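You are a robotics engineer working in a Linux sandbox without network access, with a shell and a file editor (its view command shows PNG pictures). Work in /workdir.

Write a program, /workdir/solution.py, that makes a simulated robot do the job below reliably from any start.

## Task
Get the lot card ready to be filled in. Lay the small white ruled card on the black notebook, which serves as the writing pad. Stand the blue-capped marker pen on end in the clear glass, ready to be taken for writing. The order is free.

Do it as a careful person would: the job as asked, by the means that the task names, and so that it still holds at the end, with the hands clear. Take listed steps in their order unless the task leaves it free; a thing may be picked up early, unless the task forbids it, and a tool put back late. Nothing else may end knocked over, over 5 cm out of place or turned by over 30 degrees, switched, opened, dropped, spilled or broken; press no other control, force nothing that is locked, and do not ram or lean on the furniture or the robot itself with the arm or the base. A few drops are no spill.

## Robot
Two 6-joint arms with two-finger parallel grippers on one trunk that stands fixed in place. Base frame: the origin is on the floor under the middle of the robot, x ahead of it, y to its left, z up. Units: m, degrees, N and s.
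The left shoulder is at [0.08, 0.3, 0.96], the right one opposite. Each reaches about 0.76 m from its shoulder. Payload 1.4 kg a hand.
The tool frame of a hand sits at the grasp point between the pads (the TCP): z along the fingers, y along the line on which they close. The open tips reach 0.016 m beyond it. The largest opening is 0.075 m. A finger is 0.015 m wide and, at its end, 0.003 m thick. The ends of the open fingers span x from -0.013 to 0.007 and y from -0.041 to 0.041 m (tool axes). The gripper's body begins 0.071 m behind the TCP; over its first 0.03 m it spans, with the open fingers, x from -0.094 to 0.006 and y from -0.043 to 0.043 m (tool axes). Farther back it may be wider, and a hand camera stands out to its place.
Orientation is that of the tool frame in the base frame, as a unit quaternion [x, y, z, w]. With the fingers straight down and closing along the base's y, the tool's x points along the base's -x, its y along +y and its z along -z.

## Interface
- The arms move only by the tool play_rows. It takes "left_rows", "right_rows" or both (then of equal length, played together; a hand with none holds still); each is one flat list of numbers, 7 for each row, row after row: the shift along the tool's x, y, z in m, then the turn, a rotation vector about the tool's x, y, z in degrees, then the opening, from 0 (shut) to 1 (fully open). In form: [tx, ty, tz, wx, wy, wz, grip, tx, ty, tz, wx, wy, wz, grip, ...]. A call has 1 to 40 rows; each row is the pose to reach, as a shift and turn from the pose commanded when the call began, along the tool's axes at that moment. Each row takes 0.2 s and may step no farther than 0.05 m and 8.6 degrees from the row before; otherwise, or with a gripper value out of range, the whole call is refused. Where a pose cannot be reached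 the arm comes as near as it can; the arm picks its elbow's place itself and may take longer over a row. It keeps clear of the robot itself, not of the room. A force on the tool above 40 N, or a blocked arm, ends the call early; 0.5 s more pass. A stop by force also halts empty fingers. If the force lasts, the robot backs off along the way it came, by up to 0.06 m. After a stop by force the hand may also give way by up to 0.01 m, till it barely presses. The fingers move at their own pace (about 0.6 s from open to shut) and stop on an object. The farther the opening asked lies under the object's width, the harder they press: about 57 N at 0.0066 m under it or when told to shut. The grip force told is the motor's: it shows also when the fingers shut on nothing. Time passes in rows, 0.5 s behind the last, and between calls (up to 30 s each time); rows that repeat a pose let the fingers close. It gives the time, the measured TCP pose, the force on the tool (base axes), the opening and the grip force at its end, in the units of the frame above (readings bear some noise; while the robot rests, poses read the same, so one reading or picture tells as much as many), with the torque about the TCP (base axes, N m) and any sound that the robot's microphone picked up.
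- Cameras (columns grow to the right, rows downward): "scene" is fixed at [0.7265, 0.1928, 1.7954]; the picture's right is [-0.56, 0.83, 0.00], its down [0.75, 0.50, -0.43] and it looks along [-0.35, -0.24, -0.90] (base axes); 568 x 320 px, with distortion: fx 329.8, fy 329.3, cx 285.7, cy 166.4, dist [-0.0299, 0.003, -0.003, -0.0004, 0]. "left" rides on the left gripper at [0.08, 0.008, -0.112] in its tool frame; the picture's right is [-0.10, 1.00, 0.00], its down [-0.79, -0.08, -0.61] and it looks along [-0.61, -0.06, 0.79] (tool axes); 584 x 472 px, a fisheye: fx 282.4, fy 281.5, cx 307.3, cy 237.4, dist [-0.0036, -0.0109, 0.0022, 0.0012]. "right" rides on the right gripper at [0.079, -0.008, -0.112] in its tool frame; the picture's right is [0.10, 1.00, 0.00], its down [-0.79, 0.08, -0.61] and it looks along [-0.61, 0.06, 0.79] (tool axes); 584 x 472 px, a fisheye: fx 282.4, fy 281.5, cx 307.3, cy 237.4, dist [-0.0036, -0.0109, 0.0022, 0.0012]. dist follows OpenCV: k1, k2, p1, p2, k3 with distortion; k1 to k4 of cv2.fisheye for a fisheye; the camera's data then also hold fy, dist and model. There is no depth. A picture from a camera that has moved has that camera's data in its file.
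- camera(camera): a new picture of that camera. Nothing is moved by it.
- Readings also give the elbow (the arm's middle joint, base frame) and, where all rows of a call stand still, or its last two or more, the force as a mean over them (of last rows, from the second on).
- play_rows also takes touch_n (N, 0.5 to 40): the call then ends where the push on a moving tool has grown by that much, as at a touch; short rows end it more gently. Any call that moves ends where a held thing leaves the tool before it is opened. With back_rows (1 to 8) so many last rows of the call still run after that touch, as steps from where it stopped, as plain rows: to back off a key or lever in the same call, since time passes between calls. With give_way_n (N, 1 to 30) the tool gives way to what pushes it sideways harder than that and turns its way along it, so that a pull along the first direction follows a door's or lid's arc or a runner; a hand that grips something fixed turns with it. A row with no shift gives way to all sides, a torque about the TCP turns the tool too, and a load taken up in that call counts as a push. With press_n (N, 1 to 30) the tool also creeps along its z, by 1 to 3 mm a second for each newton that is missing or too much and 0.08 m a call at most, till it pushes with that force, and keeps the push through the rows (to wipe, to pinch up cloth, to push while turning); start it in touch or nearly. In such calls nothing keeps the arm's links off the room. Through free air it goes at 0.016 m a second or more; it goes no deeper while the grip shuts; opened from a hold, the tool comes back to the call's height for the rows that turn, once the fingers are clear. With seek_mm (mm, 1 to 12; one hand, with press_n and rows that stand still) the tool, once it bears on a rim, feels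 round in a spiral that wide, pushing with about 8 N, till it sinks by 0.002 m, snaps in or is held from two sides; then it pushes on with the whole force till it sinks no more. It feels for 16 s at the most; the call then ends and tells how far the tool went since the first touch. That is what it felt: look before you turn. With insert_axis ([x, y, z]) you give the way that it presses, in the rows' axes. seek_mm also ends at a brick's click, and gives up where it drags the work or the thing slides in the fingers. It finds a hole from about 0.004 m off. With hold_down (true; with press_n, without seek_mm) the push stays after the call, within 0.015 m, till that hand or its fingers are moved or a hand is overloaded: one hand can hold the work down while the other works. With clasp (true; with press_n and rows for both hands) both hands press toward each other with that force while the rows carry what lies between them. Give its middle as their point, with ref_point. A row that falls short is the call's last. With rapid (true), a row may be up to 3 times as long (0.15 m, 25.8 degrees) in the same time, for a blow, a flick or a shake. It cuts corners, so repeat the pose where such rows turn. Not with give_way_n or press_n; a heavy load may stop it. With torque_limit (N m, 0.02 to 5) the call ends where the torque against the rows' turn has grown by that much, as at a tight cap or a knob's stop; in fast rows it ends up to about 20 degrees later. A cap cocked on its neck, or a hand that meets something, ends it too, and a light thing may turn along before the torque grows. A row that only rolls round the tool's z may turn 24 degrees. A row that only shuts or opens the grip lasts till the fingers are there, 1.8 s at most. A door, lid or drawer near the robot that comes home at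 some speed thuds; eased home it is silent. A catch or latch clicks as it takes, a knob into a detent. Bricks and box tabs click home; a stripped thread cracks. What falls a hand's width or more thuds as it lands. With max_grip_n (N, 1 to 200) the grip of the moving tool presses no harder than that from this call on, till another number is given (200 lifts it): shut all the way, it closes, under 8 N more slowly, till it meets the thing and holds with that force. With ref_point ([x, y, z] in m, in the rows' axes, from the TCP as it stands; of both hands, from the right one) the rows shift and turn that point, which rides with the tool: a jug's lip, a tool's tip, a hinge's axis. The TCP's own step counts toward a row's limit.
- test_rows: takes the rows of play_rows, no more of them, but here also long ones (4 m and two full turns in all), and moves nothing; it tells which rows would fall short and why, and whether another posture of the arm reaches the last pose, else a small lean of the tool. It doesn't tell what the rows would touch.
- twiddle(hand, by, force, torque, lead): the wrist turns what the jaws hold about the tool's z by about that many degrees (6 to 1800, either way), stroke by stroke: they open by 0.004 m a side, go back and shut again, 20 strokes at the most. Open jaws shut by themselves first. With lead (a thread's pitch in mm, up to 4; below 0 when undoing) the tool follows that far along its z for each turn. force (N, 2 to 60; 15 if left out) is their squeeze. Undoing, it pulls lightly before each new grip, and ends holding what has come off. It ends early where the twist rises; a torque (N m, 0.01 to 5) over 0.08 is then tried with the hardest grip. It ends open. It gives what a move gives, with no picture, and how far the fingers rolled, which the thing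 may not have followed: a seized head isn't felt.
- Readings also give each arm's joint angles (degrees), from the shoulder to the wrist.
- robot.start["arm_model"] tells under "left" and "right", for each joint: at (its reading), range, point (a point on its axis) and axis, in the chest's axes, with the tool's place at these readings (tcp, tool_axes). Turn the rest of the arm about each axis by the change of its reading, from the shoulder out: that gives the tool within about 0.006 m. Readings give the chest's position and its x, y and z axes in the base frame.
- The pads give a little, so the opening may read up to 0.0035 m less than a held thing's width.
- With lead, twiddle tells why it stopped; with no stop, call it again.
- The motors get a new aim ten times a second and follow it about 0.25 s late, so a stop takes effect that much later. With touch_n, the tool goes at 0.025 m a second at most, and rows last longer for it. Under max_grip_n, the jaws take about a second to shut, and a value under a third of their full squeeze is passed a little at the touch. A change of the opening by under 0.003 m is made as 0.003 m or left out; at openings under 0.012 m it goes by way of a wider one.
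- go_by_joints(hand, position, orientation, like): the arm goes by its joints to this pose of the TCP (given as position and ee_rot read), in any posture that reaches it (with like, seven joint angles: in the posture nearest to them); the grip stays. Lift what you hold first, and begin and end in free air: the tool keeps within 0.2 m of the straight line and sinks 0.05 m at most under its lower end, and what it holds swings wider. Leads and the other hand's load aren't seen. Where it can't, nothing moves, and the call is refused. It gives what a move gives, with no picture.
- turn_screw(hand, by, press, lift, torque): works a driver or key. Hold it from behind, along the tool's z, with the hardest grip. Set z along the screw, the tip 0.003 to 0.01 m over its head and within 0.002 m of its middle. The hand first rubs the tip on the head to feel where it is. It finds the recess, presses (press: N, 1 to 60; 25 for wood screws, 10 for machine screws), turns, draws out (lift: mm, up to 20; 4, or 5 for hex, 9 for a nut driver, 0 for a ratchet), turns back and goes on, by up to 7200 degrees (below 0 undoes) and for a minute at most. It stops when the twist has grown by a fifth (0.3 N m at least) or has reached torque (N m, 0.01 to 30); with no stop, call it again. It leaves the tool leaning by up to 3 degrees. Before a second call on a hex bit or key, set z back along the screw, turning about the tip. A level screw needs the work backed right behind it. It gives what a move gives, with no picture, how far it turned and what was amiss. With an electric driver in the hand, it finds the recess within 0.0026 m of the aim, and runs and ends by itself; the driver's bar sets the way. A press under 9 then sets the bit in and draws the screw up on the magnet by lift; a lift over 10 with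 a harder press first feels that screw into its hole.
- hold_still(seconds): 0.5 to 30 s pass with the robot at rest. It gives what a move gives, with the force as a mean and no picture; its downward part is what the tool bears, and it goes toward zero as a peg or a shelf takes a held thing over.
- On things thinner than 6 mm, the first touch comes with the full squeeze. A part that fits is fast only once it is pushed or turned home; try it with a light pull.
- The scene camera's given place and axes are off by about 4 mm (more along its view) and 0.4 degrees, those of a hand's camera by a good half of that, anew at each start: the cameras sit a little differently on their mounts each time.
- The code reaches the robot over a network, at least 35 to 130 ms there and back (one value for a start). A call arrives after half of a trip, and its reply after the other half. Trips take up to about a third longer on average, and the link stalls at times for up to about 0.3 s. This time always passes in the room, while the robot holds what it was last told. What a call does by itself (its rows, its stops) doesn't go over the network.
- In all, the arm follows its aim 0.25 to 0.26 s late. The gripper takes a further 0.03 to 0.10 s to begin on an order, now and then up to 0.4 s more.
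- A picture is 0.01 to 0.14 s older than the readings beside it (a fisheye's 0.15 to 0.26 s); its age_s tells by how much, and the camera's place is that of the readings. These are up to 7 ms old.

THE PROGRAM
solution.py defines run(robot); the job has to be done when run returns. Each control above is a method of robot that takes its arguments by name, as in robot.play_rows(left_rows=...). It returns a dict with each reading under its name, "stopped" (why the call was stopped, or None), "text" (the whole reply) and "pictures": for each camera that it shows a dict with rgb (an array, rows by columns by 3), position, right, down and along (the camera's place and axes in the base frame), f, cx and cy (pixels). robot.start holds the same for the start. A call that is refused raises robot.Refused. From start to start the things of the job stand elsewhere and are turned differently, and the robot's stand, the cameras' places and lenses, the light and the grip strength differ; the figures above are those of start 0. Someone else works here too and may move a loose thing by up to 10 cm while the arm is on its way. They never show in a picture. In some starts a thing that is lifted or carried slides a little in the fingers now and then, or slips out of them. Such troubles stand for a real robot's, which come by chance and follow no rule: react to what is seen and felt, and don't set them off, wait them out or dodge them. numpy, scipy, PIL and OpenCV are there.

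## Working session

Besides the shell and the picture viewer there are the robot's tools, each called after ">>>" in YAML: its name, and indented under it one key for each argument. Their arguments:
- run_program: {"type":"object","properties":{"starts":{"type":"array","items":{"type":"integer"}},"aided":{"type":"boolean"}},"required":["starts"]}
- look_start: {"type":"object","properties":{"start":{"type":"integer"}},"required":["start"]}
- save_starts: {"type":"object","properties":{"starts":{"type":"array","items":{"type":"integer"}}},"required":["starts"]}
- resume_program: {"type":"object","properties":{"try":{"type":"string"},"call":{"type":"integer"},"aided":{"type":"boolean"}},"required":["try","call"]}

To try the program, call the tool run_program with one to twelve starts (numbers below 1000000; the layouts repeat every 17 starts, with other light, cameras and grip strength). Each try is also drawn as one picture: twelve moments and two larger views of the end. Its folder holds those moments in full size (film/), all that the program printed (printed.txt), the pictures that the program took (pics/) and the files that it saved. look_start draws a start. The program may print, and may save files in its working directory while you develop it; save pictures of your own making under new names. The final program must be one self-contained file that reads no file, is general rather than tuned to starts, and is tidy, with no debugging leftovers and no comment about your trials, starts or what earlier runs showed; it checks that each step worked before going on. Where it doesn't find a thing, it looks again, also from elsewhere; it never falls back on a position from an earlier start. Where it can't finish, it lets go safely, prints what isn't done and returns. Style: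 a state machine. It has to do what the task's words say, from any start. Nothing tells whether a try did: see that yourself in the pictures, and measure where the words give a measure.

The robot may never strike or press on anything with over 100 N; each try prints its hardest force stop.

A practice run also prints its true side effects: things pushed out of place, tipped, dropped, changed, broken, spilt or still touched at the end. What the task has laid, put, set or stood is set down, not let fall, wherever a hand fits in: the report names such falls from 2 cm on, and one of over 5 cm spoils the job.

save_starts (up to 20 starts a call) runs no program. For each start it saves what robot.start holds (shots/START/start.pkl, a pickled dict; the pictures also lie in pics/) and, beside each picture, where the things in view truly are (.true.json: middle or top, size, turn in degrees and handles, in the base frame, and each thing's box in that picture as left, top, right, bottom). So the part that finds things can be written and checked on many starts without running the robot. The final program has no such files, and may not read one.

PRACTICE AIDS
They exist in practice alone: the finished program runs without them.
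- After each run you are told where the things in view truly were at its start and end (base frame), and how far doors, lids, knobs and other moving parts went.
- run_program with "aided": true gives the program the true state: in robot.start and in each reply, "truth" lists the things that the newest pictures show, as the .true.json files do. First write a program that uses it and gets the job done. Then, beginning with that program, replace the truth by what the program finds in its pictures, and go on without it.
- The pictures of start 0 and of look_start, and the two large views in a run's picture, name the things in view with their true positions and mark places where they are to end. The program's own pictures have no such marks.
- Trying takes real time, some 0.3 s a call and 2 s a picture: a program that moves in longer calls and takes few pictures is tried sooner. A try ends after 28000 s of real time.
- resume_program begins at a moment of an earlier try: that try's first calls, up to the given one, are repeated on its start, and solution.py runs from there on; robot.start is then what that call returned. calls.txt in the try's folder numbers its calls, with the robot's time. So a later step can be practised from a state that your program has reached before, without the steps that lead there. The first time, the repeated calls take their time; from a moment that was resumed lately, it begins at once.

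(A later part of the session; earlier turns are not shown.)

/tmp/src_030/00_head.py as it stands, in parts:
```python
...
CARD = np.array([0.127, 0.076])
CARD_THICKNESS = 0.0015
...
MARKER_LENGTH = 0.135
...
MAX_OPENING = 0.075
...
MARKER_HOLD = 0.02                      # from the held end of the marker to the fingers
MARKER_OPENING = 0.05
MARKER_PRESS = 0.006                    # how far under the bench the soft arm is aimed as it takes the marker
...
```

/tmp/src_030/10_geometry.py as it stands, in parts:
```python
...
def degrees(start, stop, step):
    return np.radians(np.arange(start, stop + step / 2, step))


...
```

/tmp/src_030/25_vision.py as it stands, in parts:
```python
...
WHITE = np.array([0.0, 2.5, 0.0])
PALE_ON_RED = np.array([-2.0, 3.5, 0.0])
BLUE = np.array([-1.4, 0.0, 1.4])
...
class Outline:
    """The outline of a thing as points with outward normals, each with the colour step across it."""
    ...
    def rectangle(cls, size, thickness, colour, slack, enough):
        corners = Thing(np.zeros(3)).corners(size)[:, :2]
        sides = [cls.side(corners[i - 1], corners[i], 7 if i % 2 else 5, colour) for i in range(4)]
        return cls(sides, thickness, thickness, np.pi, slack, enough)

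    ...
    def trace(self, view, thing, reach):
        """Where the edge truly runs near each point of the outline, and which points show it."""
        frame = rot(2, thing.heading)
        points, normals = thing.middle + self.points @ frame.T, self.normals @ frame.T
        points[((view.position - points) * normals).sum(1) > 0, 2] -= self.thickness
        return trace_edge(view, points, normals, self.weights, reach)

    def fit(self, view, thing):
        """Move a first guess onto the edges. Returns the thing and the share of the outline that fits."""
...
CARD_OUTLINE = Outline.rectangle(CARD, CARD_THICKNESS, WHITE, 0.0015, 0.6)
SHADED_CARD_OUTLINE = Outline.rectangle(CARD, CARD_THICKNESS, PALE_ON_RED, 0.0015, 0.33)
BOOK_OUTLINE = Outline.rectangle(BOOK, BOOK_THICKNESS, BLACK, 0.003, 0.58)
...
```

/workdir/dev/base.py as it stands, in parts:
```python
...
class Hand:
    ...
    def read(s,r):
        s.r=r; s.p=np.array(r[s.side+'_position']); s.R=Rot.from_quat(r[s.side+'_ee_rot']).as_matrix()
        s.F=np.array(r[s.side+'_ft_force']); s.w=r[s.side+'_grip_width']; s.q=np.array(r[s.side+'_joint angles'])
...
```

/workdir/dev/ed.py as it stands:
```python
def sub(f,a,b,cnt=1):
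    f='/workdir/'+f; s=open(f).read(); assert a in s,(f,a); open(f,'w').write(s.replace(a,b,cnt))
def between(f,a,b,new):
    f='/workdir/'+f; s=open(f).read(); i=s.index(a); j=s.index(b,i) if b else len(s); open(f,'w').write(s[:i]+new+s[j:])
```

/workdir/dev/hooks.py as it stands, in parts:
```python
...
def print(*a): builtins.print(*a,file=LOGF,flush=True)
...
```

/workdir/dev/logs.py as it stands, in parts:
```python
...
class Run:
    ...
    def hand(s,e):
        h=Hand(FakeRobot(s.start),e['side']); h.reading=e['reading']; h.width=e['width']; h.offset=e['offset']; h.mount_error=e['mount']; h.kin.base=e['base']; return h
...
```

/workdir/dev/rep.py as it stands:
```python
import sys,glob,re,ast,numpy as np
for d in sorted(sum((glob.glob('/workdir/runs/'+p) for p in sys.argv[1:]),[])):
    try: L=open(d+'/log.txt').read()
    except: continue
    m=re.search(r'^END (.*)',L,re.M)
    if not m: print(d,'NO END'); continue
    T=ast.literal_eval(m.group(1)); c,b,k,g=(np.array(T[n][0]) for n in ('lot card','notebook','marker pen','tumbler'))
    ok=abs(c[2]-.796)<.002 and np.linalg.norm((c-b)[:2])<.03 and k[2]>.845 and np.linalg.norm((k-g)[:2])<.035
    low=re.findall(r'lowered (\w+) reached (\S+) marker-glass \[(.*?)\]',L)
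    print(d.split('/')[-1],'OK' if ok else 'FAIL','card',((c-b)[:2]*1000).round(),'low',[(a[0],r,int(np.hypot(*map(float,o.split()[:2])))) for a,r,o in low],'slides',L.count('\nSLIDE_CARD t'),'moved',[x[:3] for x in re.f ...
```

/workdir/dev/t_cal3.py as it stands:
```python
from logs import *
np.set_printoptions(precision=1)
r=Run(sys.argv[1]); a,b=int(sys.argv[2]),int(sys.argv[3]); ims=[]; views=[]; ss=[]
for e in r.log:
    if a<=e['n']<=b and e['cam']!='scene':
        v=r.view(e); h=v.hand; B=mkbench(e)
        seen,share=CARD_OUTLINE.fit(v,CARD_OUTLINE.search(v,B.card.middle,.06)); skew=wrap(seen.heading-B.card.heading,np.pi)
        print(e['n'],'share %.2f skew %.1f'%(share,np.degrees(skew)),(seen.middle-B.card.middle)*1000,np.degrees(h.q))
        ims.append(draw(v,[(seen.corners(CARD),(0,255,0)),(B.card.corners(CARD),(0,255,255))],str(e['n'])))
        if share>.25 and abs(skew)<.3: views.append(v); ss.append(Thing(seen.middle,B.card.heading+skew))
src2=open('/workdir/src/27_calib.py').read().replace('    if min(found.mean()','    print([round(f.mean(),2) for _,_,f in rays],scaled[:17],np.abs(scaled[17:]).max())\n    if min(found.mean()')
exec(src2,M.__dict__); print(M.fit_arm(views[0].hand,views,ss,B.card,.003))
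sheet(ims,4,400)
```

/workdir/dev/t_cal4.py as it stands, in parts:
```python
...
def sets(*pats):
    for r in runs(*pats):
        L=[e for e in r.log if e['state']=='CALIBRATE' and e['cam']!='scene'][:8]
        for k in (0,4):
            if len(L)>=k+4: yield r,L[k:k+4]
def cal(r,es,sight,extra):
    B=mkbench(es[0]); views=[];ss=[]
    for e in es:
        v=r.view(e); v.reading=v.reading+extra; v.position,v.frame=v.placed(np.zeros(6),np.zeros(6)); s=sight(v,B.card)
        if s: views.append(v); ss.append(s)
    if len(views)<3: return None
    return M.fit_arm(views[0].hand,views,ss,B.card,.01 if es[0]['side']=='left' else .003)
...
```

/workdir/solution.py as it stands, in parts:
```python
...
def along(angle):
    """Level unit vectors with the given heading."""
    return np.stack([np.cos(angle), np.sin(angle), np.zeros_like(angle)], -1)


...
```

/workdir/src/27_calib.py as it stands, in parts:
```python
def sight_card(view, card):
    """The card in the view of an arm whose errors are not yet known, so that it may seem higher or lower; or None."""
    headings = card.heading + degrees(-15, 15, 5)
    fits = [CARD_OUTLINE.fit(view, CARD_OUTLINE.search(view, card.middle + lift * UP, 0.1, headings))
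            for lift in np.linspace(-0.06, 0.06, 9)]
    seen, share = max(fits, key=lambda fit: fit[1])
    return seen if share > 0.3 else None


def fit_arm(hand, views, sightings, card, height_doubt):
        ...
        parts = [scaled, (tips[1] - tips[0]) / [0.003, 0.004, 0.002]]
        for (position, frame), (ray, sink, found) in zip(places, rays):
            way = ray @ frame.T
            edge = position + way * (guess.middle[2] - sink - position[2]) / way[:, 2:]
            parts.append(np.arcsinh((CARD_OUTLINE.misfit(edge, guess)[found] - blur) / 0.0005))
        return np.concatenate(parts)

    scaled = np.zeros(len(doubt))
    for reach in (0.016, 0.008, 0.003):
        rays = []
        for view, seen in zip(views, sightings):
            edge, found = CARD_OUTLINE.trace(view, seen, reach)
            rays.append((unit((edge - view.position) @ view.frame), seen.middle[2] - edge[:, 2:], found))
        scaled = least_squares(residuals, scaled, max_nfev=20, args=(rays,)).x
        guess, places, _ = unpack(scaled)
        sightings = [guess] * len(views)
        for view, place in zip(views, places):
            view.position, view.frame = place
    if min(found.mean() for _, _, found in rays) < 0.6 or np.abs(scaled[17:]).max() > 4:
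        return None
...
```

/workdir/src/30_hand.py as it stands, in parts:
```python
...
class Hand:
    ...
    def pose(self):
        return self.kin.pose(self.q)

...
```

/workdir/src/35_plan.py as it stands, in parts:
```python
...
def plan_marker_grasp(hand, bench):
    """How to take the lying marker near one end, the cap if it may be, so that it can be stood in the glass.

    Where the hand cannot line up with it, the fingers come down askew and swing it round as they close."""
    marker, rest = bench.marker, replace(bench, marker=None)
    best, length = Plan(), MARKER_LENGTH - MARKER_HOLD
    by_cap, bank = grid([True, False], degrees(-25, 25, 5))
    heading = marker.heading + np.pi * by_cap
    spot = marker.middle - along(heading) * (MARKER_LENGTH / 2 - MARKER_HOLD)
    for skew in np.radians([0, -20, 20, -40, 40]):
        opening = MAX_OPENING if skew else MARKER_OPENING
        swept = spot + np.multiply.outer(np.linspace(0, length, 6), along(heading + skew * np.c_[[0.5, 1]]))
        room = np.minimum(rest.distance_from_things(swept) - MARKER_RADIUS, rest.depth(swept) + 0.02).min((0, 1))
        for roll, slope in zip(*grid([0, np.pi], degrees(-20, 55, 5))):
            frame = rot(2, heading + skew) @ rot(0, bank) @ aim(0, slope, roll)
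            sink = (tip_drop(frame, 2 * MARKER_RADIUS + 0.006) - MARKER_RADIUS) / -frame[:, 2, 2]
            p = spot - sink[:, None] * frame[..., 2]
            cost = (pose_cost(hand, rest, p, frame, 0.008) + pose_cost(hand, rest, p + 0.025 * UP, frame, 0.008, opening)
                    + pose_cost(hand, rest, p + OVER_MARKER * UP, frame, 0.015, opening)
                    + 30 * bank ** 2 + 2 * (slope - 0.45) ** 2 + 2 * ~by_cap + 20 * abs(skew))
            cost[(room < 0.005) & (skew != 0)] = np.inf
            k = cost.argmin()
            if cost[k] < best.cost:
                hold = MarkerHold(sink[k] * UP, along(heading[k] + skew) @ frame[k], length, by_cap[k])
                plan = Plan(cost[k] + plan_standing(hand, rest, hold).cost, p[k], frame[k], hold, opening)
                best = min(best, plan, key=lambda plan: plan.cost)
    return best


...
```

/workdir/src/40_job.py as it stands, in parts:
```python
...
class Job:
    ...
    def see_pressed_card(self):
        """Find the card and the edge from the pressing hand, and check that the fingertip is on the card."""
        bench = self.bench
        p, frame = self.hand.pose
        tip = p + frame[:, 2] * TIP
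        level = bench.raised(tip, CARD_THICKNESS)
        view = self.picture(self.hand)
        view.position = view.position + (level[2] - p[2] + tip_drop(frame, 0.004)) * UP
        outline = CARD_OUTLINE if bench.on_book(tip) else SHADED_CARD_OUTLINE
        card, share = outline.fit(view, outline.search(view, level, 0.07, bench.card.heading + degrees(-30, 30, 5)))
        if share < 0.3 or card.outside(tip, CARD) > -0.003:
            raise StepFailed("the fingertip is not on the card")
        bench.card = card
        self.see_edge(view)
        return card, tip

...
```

```bash
cd /workdir && cat > /tmp/e7.py <<'EOF'
from ed import *
sub('src/35_plan.py','''    spot = marker.middle - along(heading) * (MARKER_LENGTH / 2 - MARKER_HOLD)
    for skew in np.radians([0, -20, 20, -40, 40]):
        opening = MAX_OPENING if skew else MARKER_OPENING
''','''    for skew in np.radians([0, -20, 20, -40, 40]):
        opening = MAX_OPENING if skew else MARKER_OPENING
        spot = marker.middle - along(heading) * (MARKER_LENGTH / 2 - MARKER_HOLD - MARKER_CREEP * abs(skew))
''')
sub('src/00_head.py','''MARKER_OPENING =''','''MARKER_CREEP = 0.015                    # how far the marker slides ahead for each radian that the fingers swing it
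MARKER_OPENING =''')
EOF
PYTHONPATH=dev python /tmp/e7.py; ./b.sh dev/hooks.py; python -c "import ast;ast.parse(open('solution.py').read())"
```

```text
(no output)
```

>>> run_program:
  starts: [12,72,73,74,75,76,77,78,79,80,81,82]
  aided: true

```text
start 12: the program ran to its end; ended at 186 s after 99 calls; force stops 0; side effects: none; picture: runs/032_start12/film.png
truly, at the start (base frame, m): lot card middle [0.624, -0.043, 0.783], turned -52.0 degrees; notebook middle [0.634, 0.215, 0.788], turned 104.0 degrees; marker pen middle [0.639, -0.217, 0.791], turned -167.0 degrees; tumbler middle [0.687, -0.338, 0.828], turned -14.0 degrees; paper offcut middle [0.802, 0.323, 0.785], turned -90.0 degrees; paper offcut middle [0.813, 0.268, 0.787], turned -89.0 degrees; paper offcut middle [0.823, 0.33, 0.787], turned -90.0 degrees; paper offcut middle [0.82, 0.366, 0.809], turned -99.0 degrees; paper offcut middle [0.816, 0.379, 0.784], turned -90.0 degrees; long paper trimming middle [0.836, 0.31, 0.792], its own corners [[0.768, 0.366, 0.79], [0.8, 0.32, 0.796], [0.91, 0.26, 0.785], [0.779, 0.375, 0.789]], 100% lying open
truly, at the end (base frame, m): lot card middle [0.633, 0.221, 0.796], turned -1.0 degrees; notebook middle [0.634, 0.215, 0.788], turned 104.0 degrees; marker pen middle [0.699, -0.331, 0.861], turned 64.0 degrees; tumbler middle [0.687, -0.338, 0.828], turned -14.0 degrees; large carrier bag middle [0.625, -0.707, 0.782], its own corners [[0.505, -0.55, 0.782], [0.505, -0.87, 0.782], [0.745, -0.87, 0.782], [0.745, -0.55, 0.784]], 100% lying open
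truly, parts that move: kitchen scale tare button slides from 0 (shut) to 2 (open) mm: -0 at the start, -0 to -0 on the way, -0 at the end
1x CALIBRATE: the views of the card do not agree

start 72: the program ran to its end; ended at 170 s after 98 calls; force stops 0; side effects: none; picture: runs/032_start72/film.png
truly, at the start (base frame, m): lot card middle [0.573, 0.104, 0.783], turned 77.0 degrees; notebook middle [0.539, 0.405, 0.788], turned -171.0 degrees; marker pen middle [0.584, -0.124, 0.791], turned -97.0 degrees; tumbler middle [0.515, -0.385, 0.828], turned -62.0 degrees; paper offcut middle [0.763, 0.318, 0.787], turned -89.0 degrees; paper offcut middle [0.752, 0.373, 0.785], turned -90.0 degrees; paper offcut middle [0.773, 0.38, 0.787], turned -90.0 degrees; long paper trimming middle [0.786, 0.36, 0.792], its own corners [[0.718, 0.416, 0.79], [0.75, 0.37, 0.796], [0.86, 0.31, 0.785], [0.729, 0.425, 0.789]], 100% lying open; paper offcut middle [0.77, 0.416, 0.809], turned -99.0 degrees; paper offcut middle [0.796, 0.295, 0.785], turned -86.0 degrees; paper offcut middle [0.801, 0.337, 0.787], turned -90.0 degrees; paper offcut middle [0.784, 0.374, 0.789], turned -89.0 degrees; paper offcut middle [0.766, 0.429, 0.784], turned -90.0 degrees; large carrier bag middle [0.575, -0.657, 0.782], its own corners [[0.455, -0.5, 0.782], [0.455, -0.82, 0.782], [0.695, -0.82, 0.782], [0.695, -0.5, 0.784]], 100% lying open
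truly, at the end (base frame, m): lot card middle [0.541, 0.403, 0.796], turned 105.0 degrees; notebook middle [0.538, 0.405, 0.788], turned -171.0 degrees; marker pen middle [0.511, -0.385, 0.861], turned -56.0 degrees; tumbler middle [0.515, -0.385, 0.828], turned -62.0 degrees; kitchen scale tare button middle [0.494, 0.785, 0.801], slid to -0.0 (shut 0.0, open 0.002); large carrier bag middle [0.575, -0.657, 0.782], its own corners [[0.455, -0.5, 0.782], [0.455, -0.82, 0.782], [0.695, -0.82, 0.782], [0.695, -0.5, 0.784]], 100% lying open; kitchen scale middle [0.58, 0.84, 0.791], turned -90.0 degrees
truly, parts that move: kitchen scale tare button slides from 0 (shut) to 2 (open) mm: -0 at the start, -0 to -0 on the way, -0 at the end

start 73: the program ran to its end; ended at 183 s after 105 calls; force stops 0; side effects: none; picture: runs/032_start73/film.png
truly, at the start (base frame, m): lot card middle [0.611, -0.053, 0.783], turned 146.0 degrees; notebook middle [0.548, 0.281, 0.788], turned -23.0 degrees; marker pen middle [0.527, -0.145, 0.791], turned -175.0 degrees; tumbler middle [0.631, -0.337, 0.828], turned -127.0 degrees; paper offcut middle [0.752, 0.273, 0.785], turned -90.0 degrees; paper offcut middle [0.763, 0.218, 0.787], turned -89.0 degrees; paper offcut middle [0.773, 0.28, 0.787], turned -90.0 degrees; paper offcut middle [0.77, 0.316, 0.809], turned -99.0 degrees; paper offcut middle [0.766, 0.329, 0.784], turned -90.0 degrees; long paper trimming middle [0.786, 0.26, 0.792], its own corners [[0.718, 0.316, 0.79], [0.75, 0.27, 0.796], [0.86, 0.21, 0.785], [0.729, 0.325, 0.789]], 100% lying open; paper offcut middle [0.784, 0.274, 0.789], turned -89.0 degrees; kitchen scale tare button middle [0.494, 0.685, 0.801], slid to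 -0.0 (shut 0.0, open 0.002); paper offcut middle [0.801, 0.237, 0.787], turned -90.0 degrees; paper offcut middle [0.796, 0.195, 0.785], turned -86.0 degrees
truly, at the end (base frame, m): lot card middle [0.545, 0.277, 0.796], turned 156.0 degrees; notebook middle [0.548, 0.281, 0.788], turned -23.0 degrees; marker pen middle [0.608, -0.347, 0.861], turned -157.0 degrees; tumbler middle [0.631, -0.337, 0.828], turned -127.0 degrees; kitchen scale middle [0.58, 0.74, 0.791], turned -90.0 degrees; large carrier bag middle [0.575, -0.757, 0.782], its own corners [[0.455, -0.6, 0.782], [0.455, -0.92, 0.782], [0.695, -0.92, 0.782], [0.695, -0.6, 0.784]], 100% lying open
truly, parts that move: kitchen scale tare button slides from 0 (shut) to 2 (open) mm: -0 at the start, -0 to -0 on the way, -0 at the end

start 74: the program ran to its end; ended at 151 s after 87 calls; force stops 0; side effects: none; picture: runs/032_start74/film.png
truly, at the start (base frame, m): lot card middle [0.535, 0.047, 0.783], turned -179.0 degrees; notebook middle [0.566, 0.231, 0.788], turned 28.0 degrees; marker pen middle [0.501, -0.11, 0.791], turned 159.0 degrees; tumbler middle [0.602, -0.264, 0.828], turned 170.0 degrees; paper offcut middle [0.763, 0.318, 0.787], turned -89.0 degrees; paper offcut middle [0.752, 0.373, 0.785], turned -90.0 degrees; paper offcut middle [0.773, 0.38, 0.787], turned -90.0 degrees; long paper trimming middle [0.786, 0.36, 0.792], its own corners [[0.718, 0.416, 0.79], [0.75, 0.37, 0.796], [0.86, 0.31, 0.785], [0.729, 0.425, 0.789]], 100% lying open; paper offcut middle [0.796, 0.295, 0.785], turned -86.0 degrees; paper offcut middle [0.77, 0.416, 0.809], turned -99.0 degrees; paper offcut middle [0.801, 0.337, 0.787], turned -90.0 degrees;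 paper offcut middle [0.784, 0.374, 0.789], turned -89.0 degrees; paper offcut middle [0.766, 0.429, 0.784], turned -90.0 degrees; large carrier bag middle [0.575, -0.657, 0.782], its own corners [[0.455, -0.5, 0.782], [0.455, -0.82, 0.782], [0.695, -0.82, 0.782], [0.695, -0.5, 0.784]], 100% lying open
truly, at the end (base frame, m): lot card middle [0.564, 0.232, 0.796], turned -150.0 degrees; notebook middle [0.566, 0.231, 0.788], turned 28.0 degrees; marker pen middle [0.603, -0.269, 0.861], turned 76.0 degrees; tumbler middle [0.602, -0.264, 0.828], turned 170.0 degrees; large carrier bag middle [0.575, -0.657, 0.782], its own corners [[0.455, -0.5, 0.782], [0.455, -0.82, 0.782], [0.695, -0.82, 0.782], [0.695, -0.5, 0.784]], 100% lying open; kitchen scale middle [0.58, 0.84, 0.791], turned -90.0 degrees

start 75: the program ran to its end; ended at 189 s after 104 calls; force stops 0; side effects: none; picture: runs/032_start75/film.png
truly, at the start (base frame, m): lot card middle [0.53, 0.071, 0.783], turned 95.0 degrees; notebook middle [0.531, 0.262, 0.788], turned -60.0 degrees; marker pen middle [0.563, -0.082, 0.791], turned -32.0 degrees; tumbler middle [0.567, -0.326, 0.828], turned -134.0 degrees; paper offcut middle [0.763, 0.318, 0.787], turned -89.0 degrees; paper offcut middle [0.752, 0.373, 0.785], turned -90.0 degrees; paper offcut middle [0.773, 0.38, 0.787], turned -90.0 degrees; long paper trimming middle [0.786, 0.36, 0.792], its own corners [[0.718, 0.416, 0.79], [0.75, 0.37, 0.796], [0.86, 0.31, 0.785], [0.729, 0.425, 0.789]], 100% lying open; paper offcut middle [0.77, 0.416, 0.809], turned -99.0 degrees; paper offcut middle [0.796, 0.295, 0.785], turned -86.0 degrees; paper offcut middle [0.801, 0.337, 0.787], turned -90.0 degrees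; paper offcut middle [0.784, 0.374, 0.789], turned -89.0 degrees; paper offcut middle [0.766, 0.429, 0.784], turned -90.0 degrees; large carrier bag middle [0.575, -0.657, 0.782], its own corners [[0.455, -0.5, 0.782], [0.455, -0.82, 0.782], [0.695, -0.82, 0.782], [0.695, -0.5, 0.784]], 100% lying open
truly, at the end (base frame, m): lot card middle [0.533, 0.26, 0.796], turned 122.0 degrees; notebook middle [0.531, 0.262, 0.788], turned -60.0 degrees; marker pen middle [0.565, -0.33, 0.861], turned 13.0 degrees; tumbler middle [0.567, -0.326, 0.828], turned -134.0 degrees; kitchen scale tare button middle [0.494, 0.785, 0.801], slid to -0.0 (shut 0.0, open 0.002); large carrier bag middle [0.575, -0.657, 0.782], its own corners [[0.455, -0.5, 0.782], [0.455, -0.82, 0.782], [0.695, -0.82, 0.782], [0.695, -0.5, 0.784]], 100% lying open; kitchen scale middle [0.58, 0.84, 0.791], turned -90.0 degrees
truly, parts that move: kitchen scale tare button slides from 0 (shut) to 2 (open) mm: -0 at the start, -0 to -0 on the way, -0 at the end

start 76: the program ran to its end; ended at 188 s after 108 calls; force stops 0; side effects: none; picture: runs/032_start76/film.png
truly, at the start (base frame, m): lot card middle [0.614, 0.027, 0.783], turned -72.0 degrees; notebook middle [0.594, 0.245, 0.788], turned 27.0 degrees; marker pen middle [0.594, -0.129, 0.791], turned 50.0 degrees; tumbler middle [0.542, -0.272, 0.828], turned -140.0 degrees; paper offcut middle [0.802, 0.373, 0.785], turned -90.0 degrees; paper offcut middle [0.813, 0.318, 0.787], turned -89.0 degrees; large carrier bag middle [0.625, -0.657, 0.782], its own corners [[0.505, -0.5, 0.782], [0.505, -0.82, 0.782], [0.745, -0.82, 0.782], [0.745, -0.5, 0.784]], 100% lying open; paper offcut middle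 [0.823, 0.38, 0.787], turned -90.0 degrees
truly, at the end (base frame, m): lot card middle [0.599, 0.241, 0.796], turned -65.0 degrees; notebook middle [0.594, 0.245, 0.788], turned 27.0 degrees; marker pen middle [0.549, -0.273, 0.861], turned 37.0 degrees; tumbler middle [0.542, -0.272, 0.828], turned -140.0 degrees; large carrier bag middle [0.625, -0.657, 0.782], its own corners [[0.505, -0.5, 0.782], [0.505, -0.82, 0.782], [0.745, -0.82, 0.782], [0.745, -0.5, 0.784]], 100% lying open
truly, parts that move: kitchen scale tare button slides from 0 (shut) to 2 (open) mm: -0 at the start, -0 to -0 on the way, -0 at the end
1x TAKE_MARKER: the fingers missed the marker

start 77: the program ran to its end; ended at 200 s after 107 calls; force stops 0; side effects: none; picture: runs/032_start77/film.png
truly, at the start (base frame, m): lot card middle [0.622, 0.055, 0.783], turned 170.0 degrees; notebook middle [0.54, 0.295, 0.788], turned -156.0 degrees; marker pen middle [0.574, -0.126, 0.791], turned 125.0 degrees; tumbler middle [0.49, -0.295, 0.828], turned -132.0 degrees; paper offcut middle [0.763, 0.318, 0.787], turned -89.0 degrees; paper offcut middle [0.752, 0.373, 0.785], turned -90.0 degrees; paper offcut middle [0.773, 0.38, 0.787], turned -90.0 degrees; long paper trimming middle [0.786, 0.36, 0.792], its own corners [[0.718, 0.416, 0.79], [0.75, 0.37, 0.796], [0.86, 0.31, 0.785], [0.729, 0.425, 0.789]], 100% lying open; paper offcut middle [0.796, 0.295, 0.785], turned -86.0 degrees; paper offcut middle [0.77, 0.416, 0.809], turned -99.0 degrees; paper offcut middle [0.801, 0.337, 0.787], turned -90.0 degrees; paper offcut middle [0.784, 0.374, 0.789], turned -89.0 degrees; paper offcut middle [0.766, 0.429, 0.784], turned -90.0 degrees; large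 carrier bag middle [0.575, -0.657, 0.782], its own corners [[0.455, -0.5, 0.782], [0.455, -0.82, 0.782], [0.695, -0.82, 0.782], [0.695, -0.5, 0.784]], 100% lying open
truly, at the end (base frame, m): lot card middle [0.537, 0.297, 0.796], turned -154.0 degrees; notebook middle [0.54, 0.295, 0.788], turned -156.0 degrees; marker pen middle [0.501, -0.358, 0.861], turned 26.0 degrees; tumbler middle [0.508, -0.358, 0.828], turned -131.0 degrees; large carrier bag middle [0.575, -0.657, 0.782], its own corners [[0.455, -0.5, 0.782], [0.455, -0.82, 0.782], [0.695, -0.82, 0.782], [0.695, -0.5, 0.784]], 100% lying open
truly, parts that move: kitchen scale tare button slides from 0 (shut) to 2 (open) mm: -0 at the start, -0 to -0 on the way, -0 at the end
1x    >> 78.2 stopped in row 11 (right hand): the held thing left the too; 1x TAKE_MARKER: right hand: stopped in row 11 (right hand): the held thin

start 78: the program ran to its end; ended at 159 s after 86 calls; force stops 0; side effects: none; picture: runs/032_start78/film.png
truly, at the start (base frame, m): lot card middle [0.622, 0.073, 0.783], turned 179.0 degrees; notebook middle [0.52, 0.27, 0.788], turned -1.0 degrees; marker pen middle [0.486, -0.104, 0.791], turned 148.0 degrees; tumbler middle [0.623, -0.33, 0.828], turned -153.0 degrees; paper offcut middle [0.763, 0.318, 0.787], turned -89.0 degrees; paper offcut middle [0.752, 0.373, 0.785], turned -90.0 degrees; paper offcut middle [0.773, 0.38, 0.787], turned -90.0 degrees; long paper trimming middle [0.786, 0.36, 0.792], its own corners [[0.718, 0.416, 0.79], [0.75, 0.37, 0.796], [0.86, 0.31, 0.785], [0.729, 0.425, 0.789]], 100% lying open; paper offcut middle [0.77, 0.416, 0.809], turned -99.0 degrees; paper offcut middle [0.796, 0.295, 0.785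], turned -86.0 degrees; paper offcut middle [0.801, 0.337, 0.787], turned -90.0 degrees; paper offcut middle [0.784, 0.374, 0.789], turned -89.0 degrees; paper offcut middle [0.766, 0.429, 0.784], turned -90.0 degrees; large carrier bag middle [0.575, -0.657, 0.782], its own corners [[0.455, -0.5, 0.782], [0.455, -0.82, 0.782], [0.695, -0.82, 0.782], [0.695, -0.5, 0.784]], 100% lying open
truly, at the end (base frame, m): lot card middle [0.519, 0.269, 0.796], turned 178.0 degrees; notebook middle [0.52, 0.27, 0.788], turned -1.0 degrees; marker pen middle [0.625, -0.329, 0.861], turned -29.0 degrees; tumbler middle [0.623, -0.33, 0.828], turned -153.0 degrees; kitchen scale tare button middle [0.494, 0.785, 0.801], slid to -0.0 (shut 0.0, open 0.002); large carrier bag middle [0.575, -0.657, 0.782], its own corners [[0.455, -0.5, 0.782], [0.455, -0.82, 0.782], [0.695, -0.82, 0.782], [0.695, -0.5, 0.784]], 100% lying open; kitchen scale middle [0.58, 0.84, 0.791], turned -90.0 degrees
truly, parts that move: kitchen scale tare button slides from 0 (shut) to 2 (open) mm: -0 at the start, -0 to -0 on the way, -0 at the end

start 79: the program ran to its end; ended at 165 s after 96 calls; force stops 0; side effects: none; picture: runs/032_start79/film.png
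truly, at the start (base frame, m): lot card middle [0.595, 0.131, 0.783], turned -137.0 degrees; notebook middle [0.534, 0.393, 0.788], turned 104.0 degrees; marker pen middle [0.579, 0.001, 0.791], turned -15.0 degrees; tumbler middle [0.504, -0.316, 0.828], turned 48.0 degrees; paper offcut middle [0.763, 0.318, 0.787], turned -89.0 degrees; paper offcut middle [0.752, 0.373, 0.785], turned -90.0 degrees; paper offcut middle [0.773, 0.38, 0.787], turned -90.0 degrees; long paper trimming middle [0.786, 0.36, 0.792], its own corners [[0.718, 0.416, 0.79], [0.75, 0.37, 0.796], [0.86, 0.31, 0.785], [0.729, 0.425, 0.789]], 100% lying open; paper offcut middle [0.796, 0.295, 0.785], turned -86.0 degrees; paper offcut middle [0.77, 0.416, 0.809], turned -99.0 degrees; paper offcut middle [0.801, 0.337, 0.787], turned -90.0 degrees; large carrier bag middle [0.575, -0.657, 0.782], its own corners [[0.455, -0.5, 0.782], [0.455, -0.82, 0.782], [0.695, -0.82, 0.782], [0.695, -0.5, 0.784]], 100% lying open; paper offcut middle [0.784, 0.374, 0.789], turned -89.0 degrees; paper offcut middle [0.766, 0.429, 0.784], turned -90.0 degrees
truly, at the end (base frame, m): lot card middle [0.536, 0.398, 0.796], turned -162.0 degrees; notebook middle [0.534, 0.393, 0.788], turned 104.0 degrees; marker pen middle [0.504, -0.313, 0.861], turned 57.0 degrees; tumbler middle [0.504, -0.316, 0.828], turned 48.0 degrees; large carrier bag middle [0.575, -0.657, 0.782], its own corners [[0.455, -0.5, 0.782], [0.455, -0.82, 0.782], [0.695, -0.82, 0.782], [0.695, -0.5, 0.784]], 100% lying open
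truly, parts that move: kitchen scale tare button slides from 0 (shut) to 2 (open) mm: -0 at the start, -0 to -0 on the way, -0 at the end

start 80: the program ran to its end; ended at 172 s after 89 calls; force stops 0; side effects: none; picture: runs/032_start80/film.png
truly, at the start (base frame, m): lot card middle [0.624, -0.043, 0.783], turned -52.0 degrees; notebook middle [0.634, 0.215, 0.788], turned 104.0 degrees; marker pen middle [0.639, -0.217, 0.791], turned -167.0 degrees; tumbler middle [0.687, -0.338, 0.828], turned -14.0 degrees; paper offcut middle [0.802, 0.323, 0.785], turned -90.0 degrees; paper offcut middle [0.813, 0.268, 0.787], turned -89.0 degrees; paper offcut middle [0.823, 0.33, 0.787], turned -90.0 degrees; paper offcut middle [0.82, 0.366, 0.809], turned -99.0 degrees; paper offcut middle [0.816, 0.379, 0.784], turned -90.0 degrees; long paper trimming middle [0.836, 0.31, 0.792], its own corners [[0.768, 0.366, 0.79], [0.8, 0.32, 0.796], [0.91, 0.26, 0.785], [0.779, 0.375, 0.789]], 100% lying open
truly, at the end (base frame, m): lot card middle [0.628, 0.22, 0.796], turned 8.0 degrees; notebook middle [0.634, 0.215, 0.788], turned 104.0 degrees; marker pen middle [0.674, -0.338, 0.853], turned 165.0 degrees; tumbler middle [0.687, -0.338, 0.828], turned -14.0 degrees; large carrier bag middle [0.625, -0.707, 0.782], its own corners [[0.505, -0.55, 0.782], [0.505, -0.87, 0.782], [0.745, -0.87, 0.782], [0.745, -0.55, 0.784]], 100% lying open
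truly, parts that move: kitchen scale tare button slides from 0 (shut) to 2 (open) mm: -0 at the start, -0 to -0 on the way, -0 at the end

start 81: the program ran to its end; ended at 156 s after 89 calls; force stops 0; side effects: none; picture: runs/032_start81/film.png
truly, at the start (base frame, m): lot card middle [0.534, 0.05, 0.783], turned -37.0 degrees; notebook middle [0.522, 0.384, 0.788], turned -87.0 degrees; marker pen middle [0.509, -0.053, 0.791], turned -18.0 degrees; tumbler middle [0.586, -0.307, 0.828], turned -11.0 degrees; paper offcut middle [0.763, 0.318, 0.787], turned -89.0 degrees; paper offcut middle [0.752, 0.373, 0.785], turned -90.0 degrees; paper offcut middle [0.773, 0.38, 0.787], turned -90.0 degrees; long paper trimming middle [0.786, 0.36, 0.792], its own corners [[0.718, 0.416, 0.79], [0.75, 0.37, 0.796], [0.86, 0.31, 0.785], [0.729, 0.425, 0.789]], 100% lying open; paper offcut middle [0.796, 0.295, 0.785], turned -86.0 degrees; paper offcut middle [0.77, 0.416, 0.809], turned -99.0 degrees; paper offcut middle [0.801, 0.337, 0.787], turned -90.0 degrees; paper offcut middle [0.784, 0.374, 0.789], turned -89.0 degrees; large carrier bag middle [0.575, -0.657, 0.782], its own corners [[0.455, -0.5, 0.782], [0.455, -0.82, 0.782], [0.695, -0.82, 0.782], [0.695, -0.5, 0.784]], 100% lying open; paper offcut middle [0.766, 0.429, 0.784], turned -90.0 degrees
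truly, at the end (base frame, m): lot card middle [0.529, 0.389, 0.796], turned 1.0 degrees; notebook middle [0.52, 0.383, 0.788], turned -87.0 degrees; marker pen middle [0.58, -0.312, 0.861], turned 62.0 degrees; tumbler middle [0.586, -0.307, 0.828], turned -11.0 degrees; large carrier bag middle [0.575, -0.657, 0.782], its own corners [[0.455, -0.5, 0.782], [0.455, -0.82, 0.782], [0.695, -0.82, 0.782], [0.695, -0.5, 0.784]], 100% lying open
truly, parts that move: kitchen scale tare button slides from 0 (shut) to 2 (open) mm: -0 at the start, -0 to -0 on the way, -0 at the end

start 82: the program ran to its end; ended at 195 s after 104 calls; force stops 0; side effects: none; picture: runs/032_start82/film.png
truly, at the start (base frame, m): lot card middle [0.595, 0.105, 0.783], turned -132.0 degrees; notebook middle [0.612, 0.33, 0.788], turned 161.0 degrees; marker pen middle [0.542, -0.132, 0.791], turned 93.0 degrees; tumbler middle [0.623, -0.21, 0.828], turned 126.0 degrees; paper offcut middle [0.802, 0.373, 0.785], turned -90.0 degrees; paper offcut middle [0.813, 0.318, 0.787], turned -89.0 degrees; large carrier bag middle [0.625, -0.657, 0.782], its own corners [[0.505, -0.5, 0.782], [0.505, -0.82, 0.782], [0.745, -0.82, 0.782], [0.745, -0.5, 0.784]], 100% lying open; paper offcut middle [0.823, 0.38, 0.787], turned -90.0 degrees
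truly, at the end (base frame, m): lot card middle [0.608, 0.333, 0.796], turned -110.0 degrees; notebook middle [0.612, 0.33, 0.788], turned 161.0 degrees; marker pen middle [0.634, -0.227, 0.859], turned -52.0 degrees; tumbler middle [0.623, -0.21, 0.828], turned 126.0 degrees; large carrier bag middle [0.625, -0.657, 0.782], its own corners [[0.505, -0.5, 0.782], [0.505, -0.82, 0.782], [0.745, -0.82, 0.782], [0.745, -0.5, 0.784]], 100% lying open
truly, parts that move: kitchen scale tare button slides from 0 (shut) to 2 (open) mm: -0 at the start, -0 to -0 on the way, -0 at the end
1x TAKE_MARKER: the fingers missed the marker
```

```bash
cd /workdir && python dev/rep.py '032*'
```

```text
032_start12 OK card [-1.  6.] low [('T', '-11', 9)] slides 1 moved ['lot', 'lot']
032_start72 OK card [ 3. -2.] low [('T', '-9', 5)] slides 2 moved ['lot', 'lot']
032_start73 OK card [-3. -4.] low [('T', '2', 13)] slides 2 moved ['mar', 'lot', 'lot']
032_start74 OK card [-2.  1.] low [('T', '-5', 4)] slides 1 moved ['lot', 'lot']
032_start75 OK card [ 2. -2.] low [('T', '-1', 4)] slides 2 moved ['mar', 'lot', 'lot']
032_start76 OK card [ 5. -4.] low [('T', '2', 3)] slides 2 moved ['mar', 'mar', 'lot']
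032_start77 OK card [-3.  2.] low [('T', '-3', 8)] slides 1 moved ['tum', 'lot', 'lot']
032_start78 OK card [-1. -1.] low [('T', '-1', 1)] slides 1 moved ['lot', 'lot']
032_start79 OK card [2. 5.] low [('T', '-4', 1)] slides 1 moved ['mar', 'lot', 'lot']
032_start80 OK card [-6.  5.] low [('T', '-16', 9)] slides 1 moved ['mar', 'mar', 'lot', 'lot']
032_start81 OK card [9. 6.] low [('T', '2', 7)] slides 1 moved ['lot', 'lot']
032_start82 OK card [-4.  3.] low [('T', '-7', 6)] slides 1 moved ['mar', 'mar', 'lot']
```

```bash
cd /workdir && head -12 runs/032_start12/log.txt | cut -c1-120; cd dev; sed -i 's/^        seen,share=.*/        seen=sight_card(v,B.card); share=CARD_OUTLINE.fit(v,seen)[1]; skew=wrap(seen.heading-B.card.heading,np.pi)/' t_cal3.py; python t_cal3.py 032_start12 14 24;  python t_cal3.py 032_start12 25 35 | cut -c1-200;  python t_cal3.py 032_start12 14 24 >/dev/null; for s in 76 82; do grep -B4 "missed the marker" ../runs/032_start$s/log.txt | cut -c1-130; done
```

```text
SURVEY t=0 call 0 c- b- m- g-
CALIBRATE t=6 call 3 c[ 5 -2] b[6 2] m[ 6 -4] g[ 4 -3]
    shift [ 5.3 -1.8  4.9]
SURVEY t=28 call 13 c[ 5 -2] b[6 2] m[ 6 -4] g[ 4 -3]
CALIBRATE t=28 call 14 c[ 5 -1] b[6 1] m[ 5 -3] g[ 3 -1]
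CALIBRATE: the views of the card do not agree
RECOVER t=49 call 24 c[ 5 -1] b[6 1] m[ 5 -3] g[ 3 -1]
SURVEY t=49 call 24 c[ 5 -1] b[6 1] m[ 5 -3] g[ 3 -1]
CALIBRATE t=49 call 25 c[ 5 -1] b[6 1] m[ 5 -3] g[ 3 -1]
    shift [ 5.2 -1.3  4.9]
SURVEY t=70 call 35 c[ 5 -1] b[6 1] m[ 5 -3] g[ 3 -1]
INSPECT_GLASS t=70 call 36 c[ 5 -1] b[6 0] m[ 5 -3] g[ 3 -1]
16 share 0.83 skew 2.0 [-8.1 28.7 45. ] [ 28.7  29.8  84.4  34.4 106.5  94.8]
18 share 0.67 skew 3.6 [ 8.8 11.6 15. ] [15.5 48.  54.9 45.1 74.1  5.9]
20 share 0.75 skew 2.7 [ 39.3  39.1 -30. ] [ 30.1  44.9  61.   44.6  92.9 -54.9]
22 share 0.62 skew 2.3 [-7.  -0.5 45. ] [24.1 52.9 42.2 54.7 89.8 -0.1]
[np.float64(1.0), np.float64(1.0), np.float64(0.46), np.float64(1.0)] [-0.4  1.5 -1.9  2.5 -0.4  0.2 -2.1 -1.1  0.   1.1  0.7  0.3 -1.5  0.7 -1.8 -0.7  0.4] 1.92675775907933
None
27 share 0.79 skew 1.7 [-11.1  26.6  45. ] [ 27.9  33.1  78.5  36.9 106.1  79.3]
29 share 0.67 skew 3.8 [ 8.2 11.8 15. ] [17.6 49.6 52.8 45.  75.2 -7.1]
31 share 0.75 skew 2.3 [ 36.9  39.5 -30. ] [ 30.6  38.6  69.4  42.8  93.2 -69.4]
33 share 0.67 skew 3.0 [ 57.8  29.9 -30. ] [ 25.9  54.6  41.8  54.   90.9 -13.6]
[np.float64(1.0), np.float64(1.0), np.float64(1.0), np.float64(1.0)] [-0.3  1.5 -1.9  2.6 -0.3  0.3 -2.  -0.6 -0.3 -0.   0.9  0.2 -1.6  1.  -1.9 -1.2  0.8] 1.1810460384558419
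(array([-0. ,  0.1, -0.1,  0.1, -0. ,  0. ]), array([-0., -0., -0., -0.,  0.,  0.]), Thing(middle=array([ 0.6, -0. ,  0.8]), heading=np.float64(2.2104390004623995)))
INSPECT_GLASS t=48 call 25 c[  3 -10] b[  5 -13] m[ 1 -8] g[ 1 -4]
    standing 1 0.00
TAKE_MARKER t=53 call 27 c[  3 -10] b[  5 -13] m[ 1 -8] g[ 0 -7]
    [moved marker pen t=60.2] [ 47. -61.   0.] to [ 641. -190.  791.] 36.0 144 tcp dist 55
TAKE_MARKER: the fingers missed the marker
INSPECT_GLASS t=49 call 25 c[ 4 -6] b[ 0 -3] m[  3 -14] g[ 3 -8]
    standing 1 0.00
TAKE_MARKER t=55 call 27 c[ 4 -6] b[ 0 -3] m[  3 -14] g[ 0 -9]
    [moved marker pen t=64.6] [82. 43.  1.] to [624. -89. 792.] 92.0 90 tcp dist 43
TAKE_MARKER: the fingers missed the marker
```

View /workdir/v/a.png

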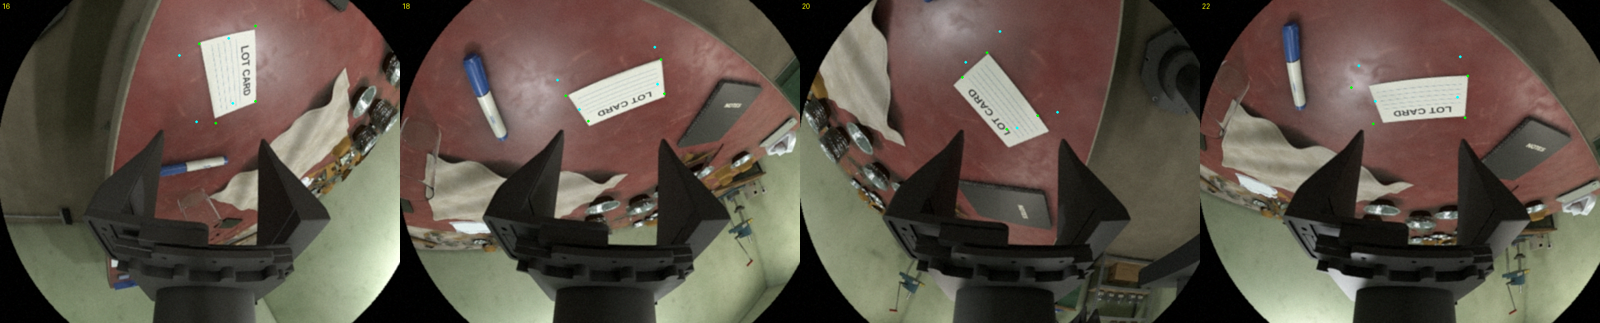

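```bash
cd /workdir/dev; cat > t_cal6.py <<'EOF'
import t_cal4
from t_cal4 import *
base=open('/workdir/src/27_calib.py').read()
S=[(r,es) for r,es in sets(*sys.argv[2:])]; ref=[]
for r,es in S:
    b=cal(r,es,sight_card,0); ref.append(b)
big=[(r,es,b) for (r,es),b in zip(S,ref)]
for name in sys.argv[1].split(','):
    w={'white':WHITE,'pale':PALE_ON_RED,'chroma':np.array([-3.,3.5,0]),'pure':np.array([-3.5,3.5,0])}[name]
    M.COARSE=Outline.rectangle(CARD,CARD_THICKNESS,w,.0015,.3)
    t=base.replace('CARD_OUTLINE.fit(view, CARD_OUTLINE.search','COARSE.fit(view, COARSE.search').replace('CARD_OUTLINE.trace(view, seen, reach)','(COARSE if reach>.01 else CARD_OUTLINE).trace(view, seen, reach)')
    exec(t,M.__dict__); f0=[];f1=[];d=[]
    for r,es,b in big:
        c=cal(r,es,M.sight_card,0)
        if c is None: f0.append(r.name[4:]); 
        b=b or c
        if b is None: continue
        if c: d.append(np.degrees(np.abs(c[0]-b[0]).max()))
        h=r.hand(es[0]); tip=lambda o: h.kin.pose(h.home+o); ang=np.degrees(Rotation.from_matrix(tip(b[0])[1]@tip(0)[1].T).magnitude())
        if ang>2.5:
            c=cal(r,es,M.sight_card,-b[0]*(11/ang-1))
            if c is None: f1.append(r.name[4:])
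    print(name,len(big),'fail',f0,'stress fail',f1,'maxdiff %.2f'%max(d),flush=True)
EOF
export OMP_NUM_THREADS=1; (timeout 575 python t_cal6.py white,chroma '032*' '031_start12' '030_start63' '028_start46' '022*' > /tmp/c1.txt 2>&1 & timeout 575 python t_cal6.py pale,pure '032*' '031_start12' '030_start63' '028_start46' '022*' > /tmp/c2.txt 2>&1; wait); cat /tmp/c1.txt /tmp/c2.txt
```

```text
white 48 fail ['start12'] stress fail ['start80'] maxdiff 0.00
chroma 48 fail [] stress fail [] maxdiff 0.08
pale 48 fail ['start12', 'start12'] stress fail [] maxdiff 0.04
pure 48 fail [] stress fail [] maxdiff 0.18
```

```bash
cd /workdir/dev; cat t_p2.py | cut -c1-260
```

```text
from logs import *
np.set_printoptions(precision=2); D=[]
for r in runs(*sys.argv[1:]):
    for e in r.log:
        if e['state']=='SLIDE_CARD' and e['cam']!='scene':
            v=r.view(e); h=r.hand(e); p,frame=h.pose; bench=mkbench(e)
            tip=p+frame[:,2]*TIP; level=bench.raised(tip,CARD_THICKNESS)
            v.position=v.position+(level[2]-p[2]+tip_drop(frame,.004))*UP
            T=e['T']['lot card']; t=Thing(np.array(T['centre'])+r.shift,np.radians(T['yaw']))
            if t.outside(tip,CARD)>0: continue
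            D.append((r.name,e['n'],v,level,bench,t,tip))
for w in ([0,2.5,0],[-1,3,0],[-2,3.5,0],[-3,4,0],[-3.5,4,0],[-2,3,0]):
    O=Outline.rectangle(CARD,CARD_THICKNESS,np.array(w,float),.0015,.6); E=[];S=[]
    for nm,n,v,level,bench,t,tip in D:
        c,sh=O.fit(v,O.search(v,level,.07,bench.card.heading+degrees(-30,30,5))); E.append((c.middle-t.middle)[:2]*1000); S.append(sh)
    E=np.array(E); e=np.linalg.norm(E,axis=1)
    print(w,len(E),'err',np.percentile(e,[50,90,99,100]),'n>15',(e>15).sum(),'x err',np.percentile(E[:,0],[1,50,99]),'share',np.percentile(S,[0,2,10,50]))
```

```bash
cd /workdir/dev; sed -i 's/^for w in .*/for w in ([-2,3.5,0],[-2.6,3.5,0],[-3,3.5,0]):/' t_p2.py; python t_p2.py '02[2589]*' '030*' '032*'
```

```text
[-2, 3.5, 0] 363 err [ 2.84  5.36 10.2  23.66] n>15 1 x err [-5.72 -1.02  4.88] share [0.46 0.5  0.58 0.71]
[-2.6, 3.5, 0] 363 err [ 2.84  5.33 10.15 23.68] n>15 1 x err [-5.61 -1.03  4.89] share [0.42 0.5  0.54 0.67]
[-3, 3.5, 0] 363 err [ 2.85  5.39  9.67 10.48] n>15 0 x err [-5.72 -1.01  4.7 ] share [0.29 0.46 0.5  0.67]
```

```bash
cd /workdir && cat > /tmp/e8.py <<'EOF'
from ed import *
sub('src/25_vision.py','PALE_ON_RED = np.array([-2.0, 3.5, 0.0])','PALE_ON_RED = np.array([-3.0, 3.5, 0.0])  # all but blind to shadows and to print')
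sub('src/25_vision.py','SHADED_CARD_OUTLINE = Outline.rectangle(CARD, CARD_THICKNESS, PALE_ON_RED, 0.0015, 0.33)','CARD_ON_RED = Outline.rectangle(CARD, CARD_THICKNESS, PALE_ON_RED, 0.0015, 0.27)')
sub('src/40_job.py','SHADED_CARD_OUTLINE','CARD_ON_RED')
sub('src/40_job.py','if share < 0.3 or','if share < CARD_ON_RED.enough or')
sub('src/27_calib.py','CARD_OUTLINE.fit(view, CARD_OUTLINE.search','CARD_ON_RED.fit(view, CARD_ON_RED.search')
sub('src/27_calib.py','return seen if share > 0.3 else None','return seen if share > CARD_ON_RED.enough else None')
sub('src/27_calib.py','for reach in (0.016, 0.008, 0.003):','for outline, reach in ((CARD_ON_RED, 0.016), (CARD_OUTLINE, 0.008), (CARD_OUTLINE, 0.003)):')
sub('src/27_calib.py','edge, found = CARD_OUTLINE.trace','edge, found = outline.trace')
EOF
PYTHONPATH=dev python /tmp/e8.py; ./b.sh dev/hooks.py; cd dev; export OMP_NUM_THREADS=1; (timeout 570 python t_cal4.py '031*' '030*' '032*' > /tmp/c1.txt 2>&1 & timeout 570 python t_cal4.py '029*' '028*' '025*' > /tmp/c2.txt 2>&1; wait); cat /tmp/c1.txt /tmp/c2.txt
```

```text
60 [0.7 1.7 2.2 2.9 1.4 1.7] [1.8 4.8 6.2 8.1 4.9 4.6] 0.6 1.1
68 [0.6 1.2 1.5 2.1 1.3 1.9] [2.1 4.6 5.8 7.8 4.8 4.8] 0.8 1.2
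```

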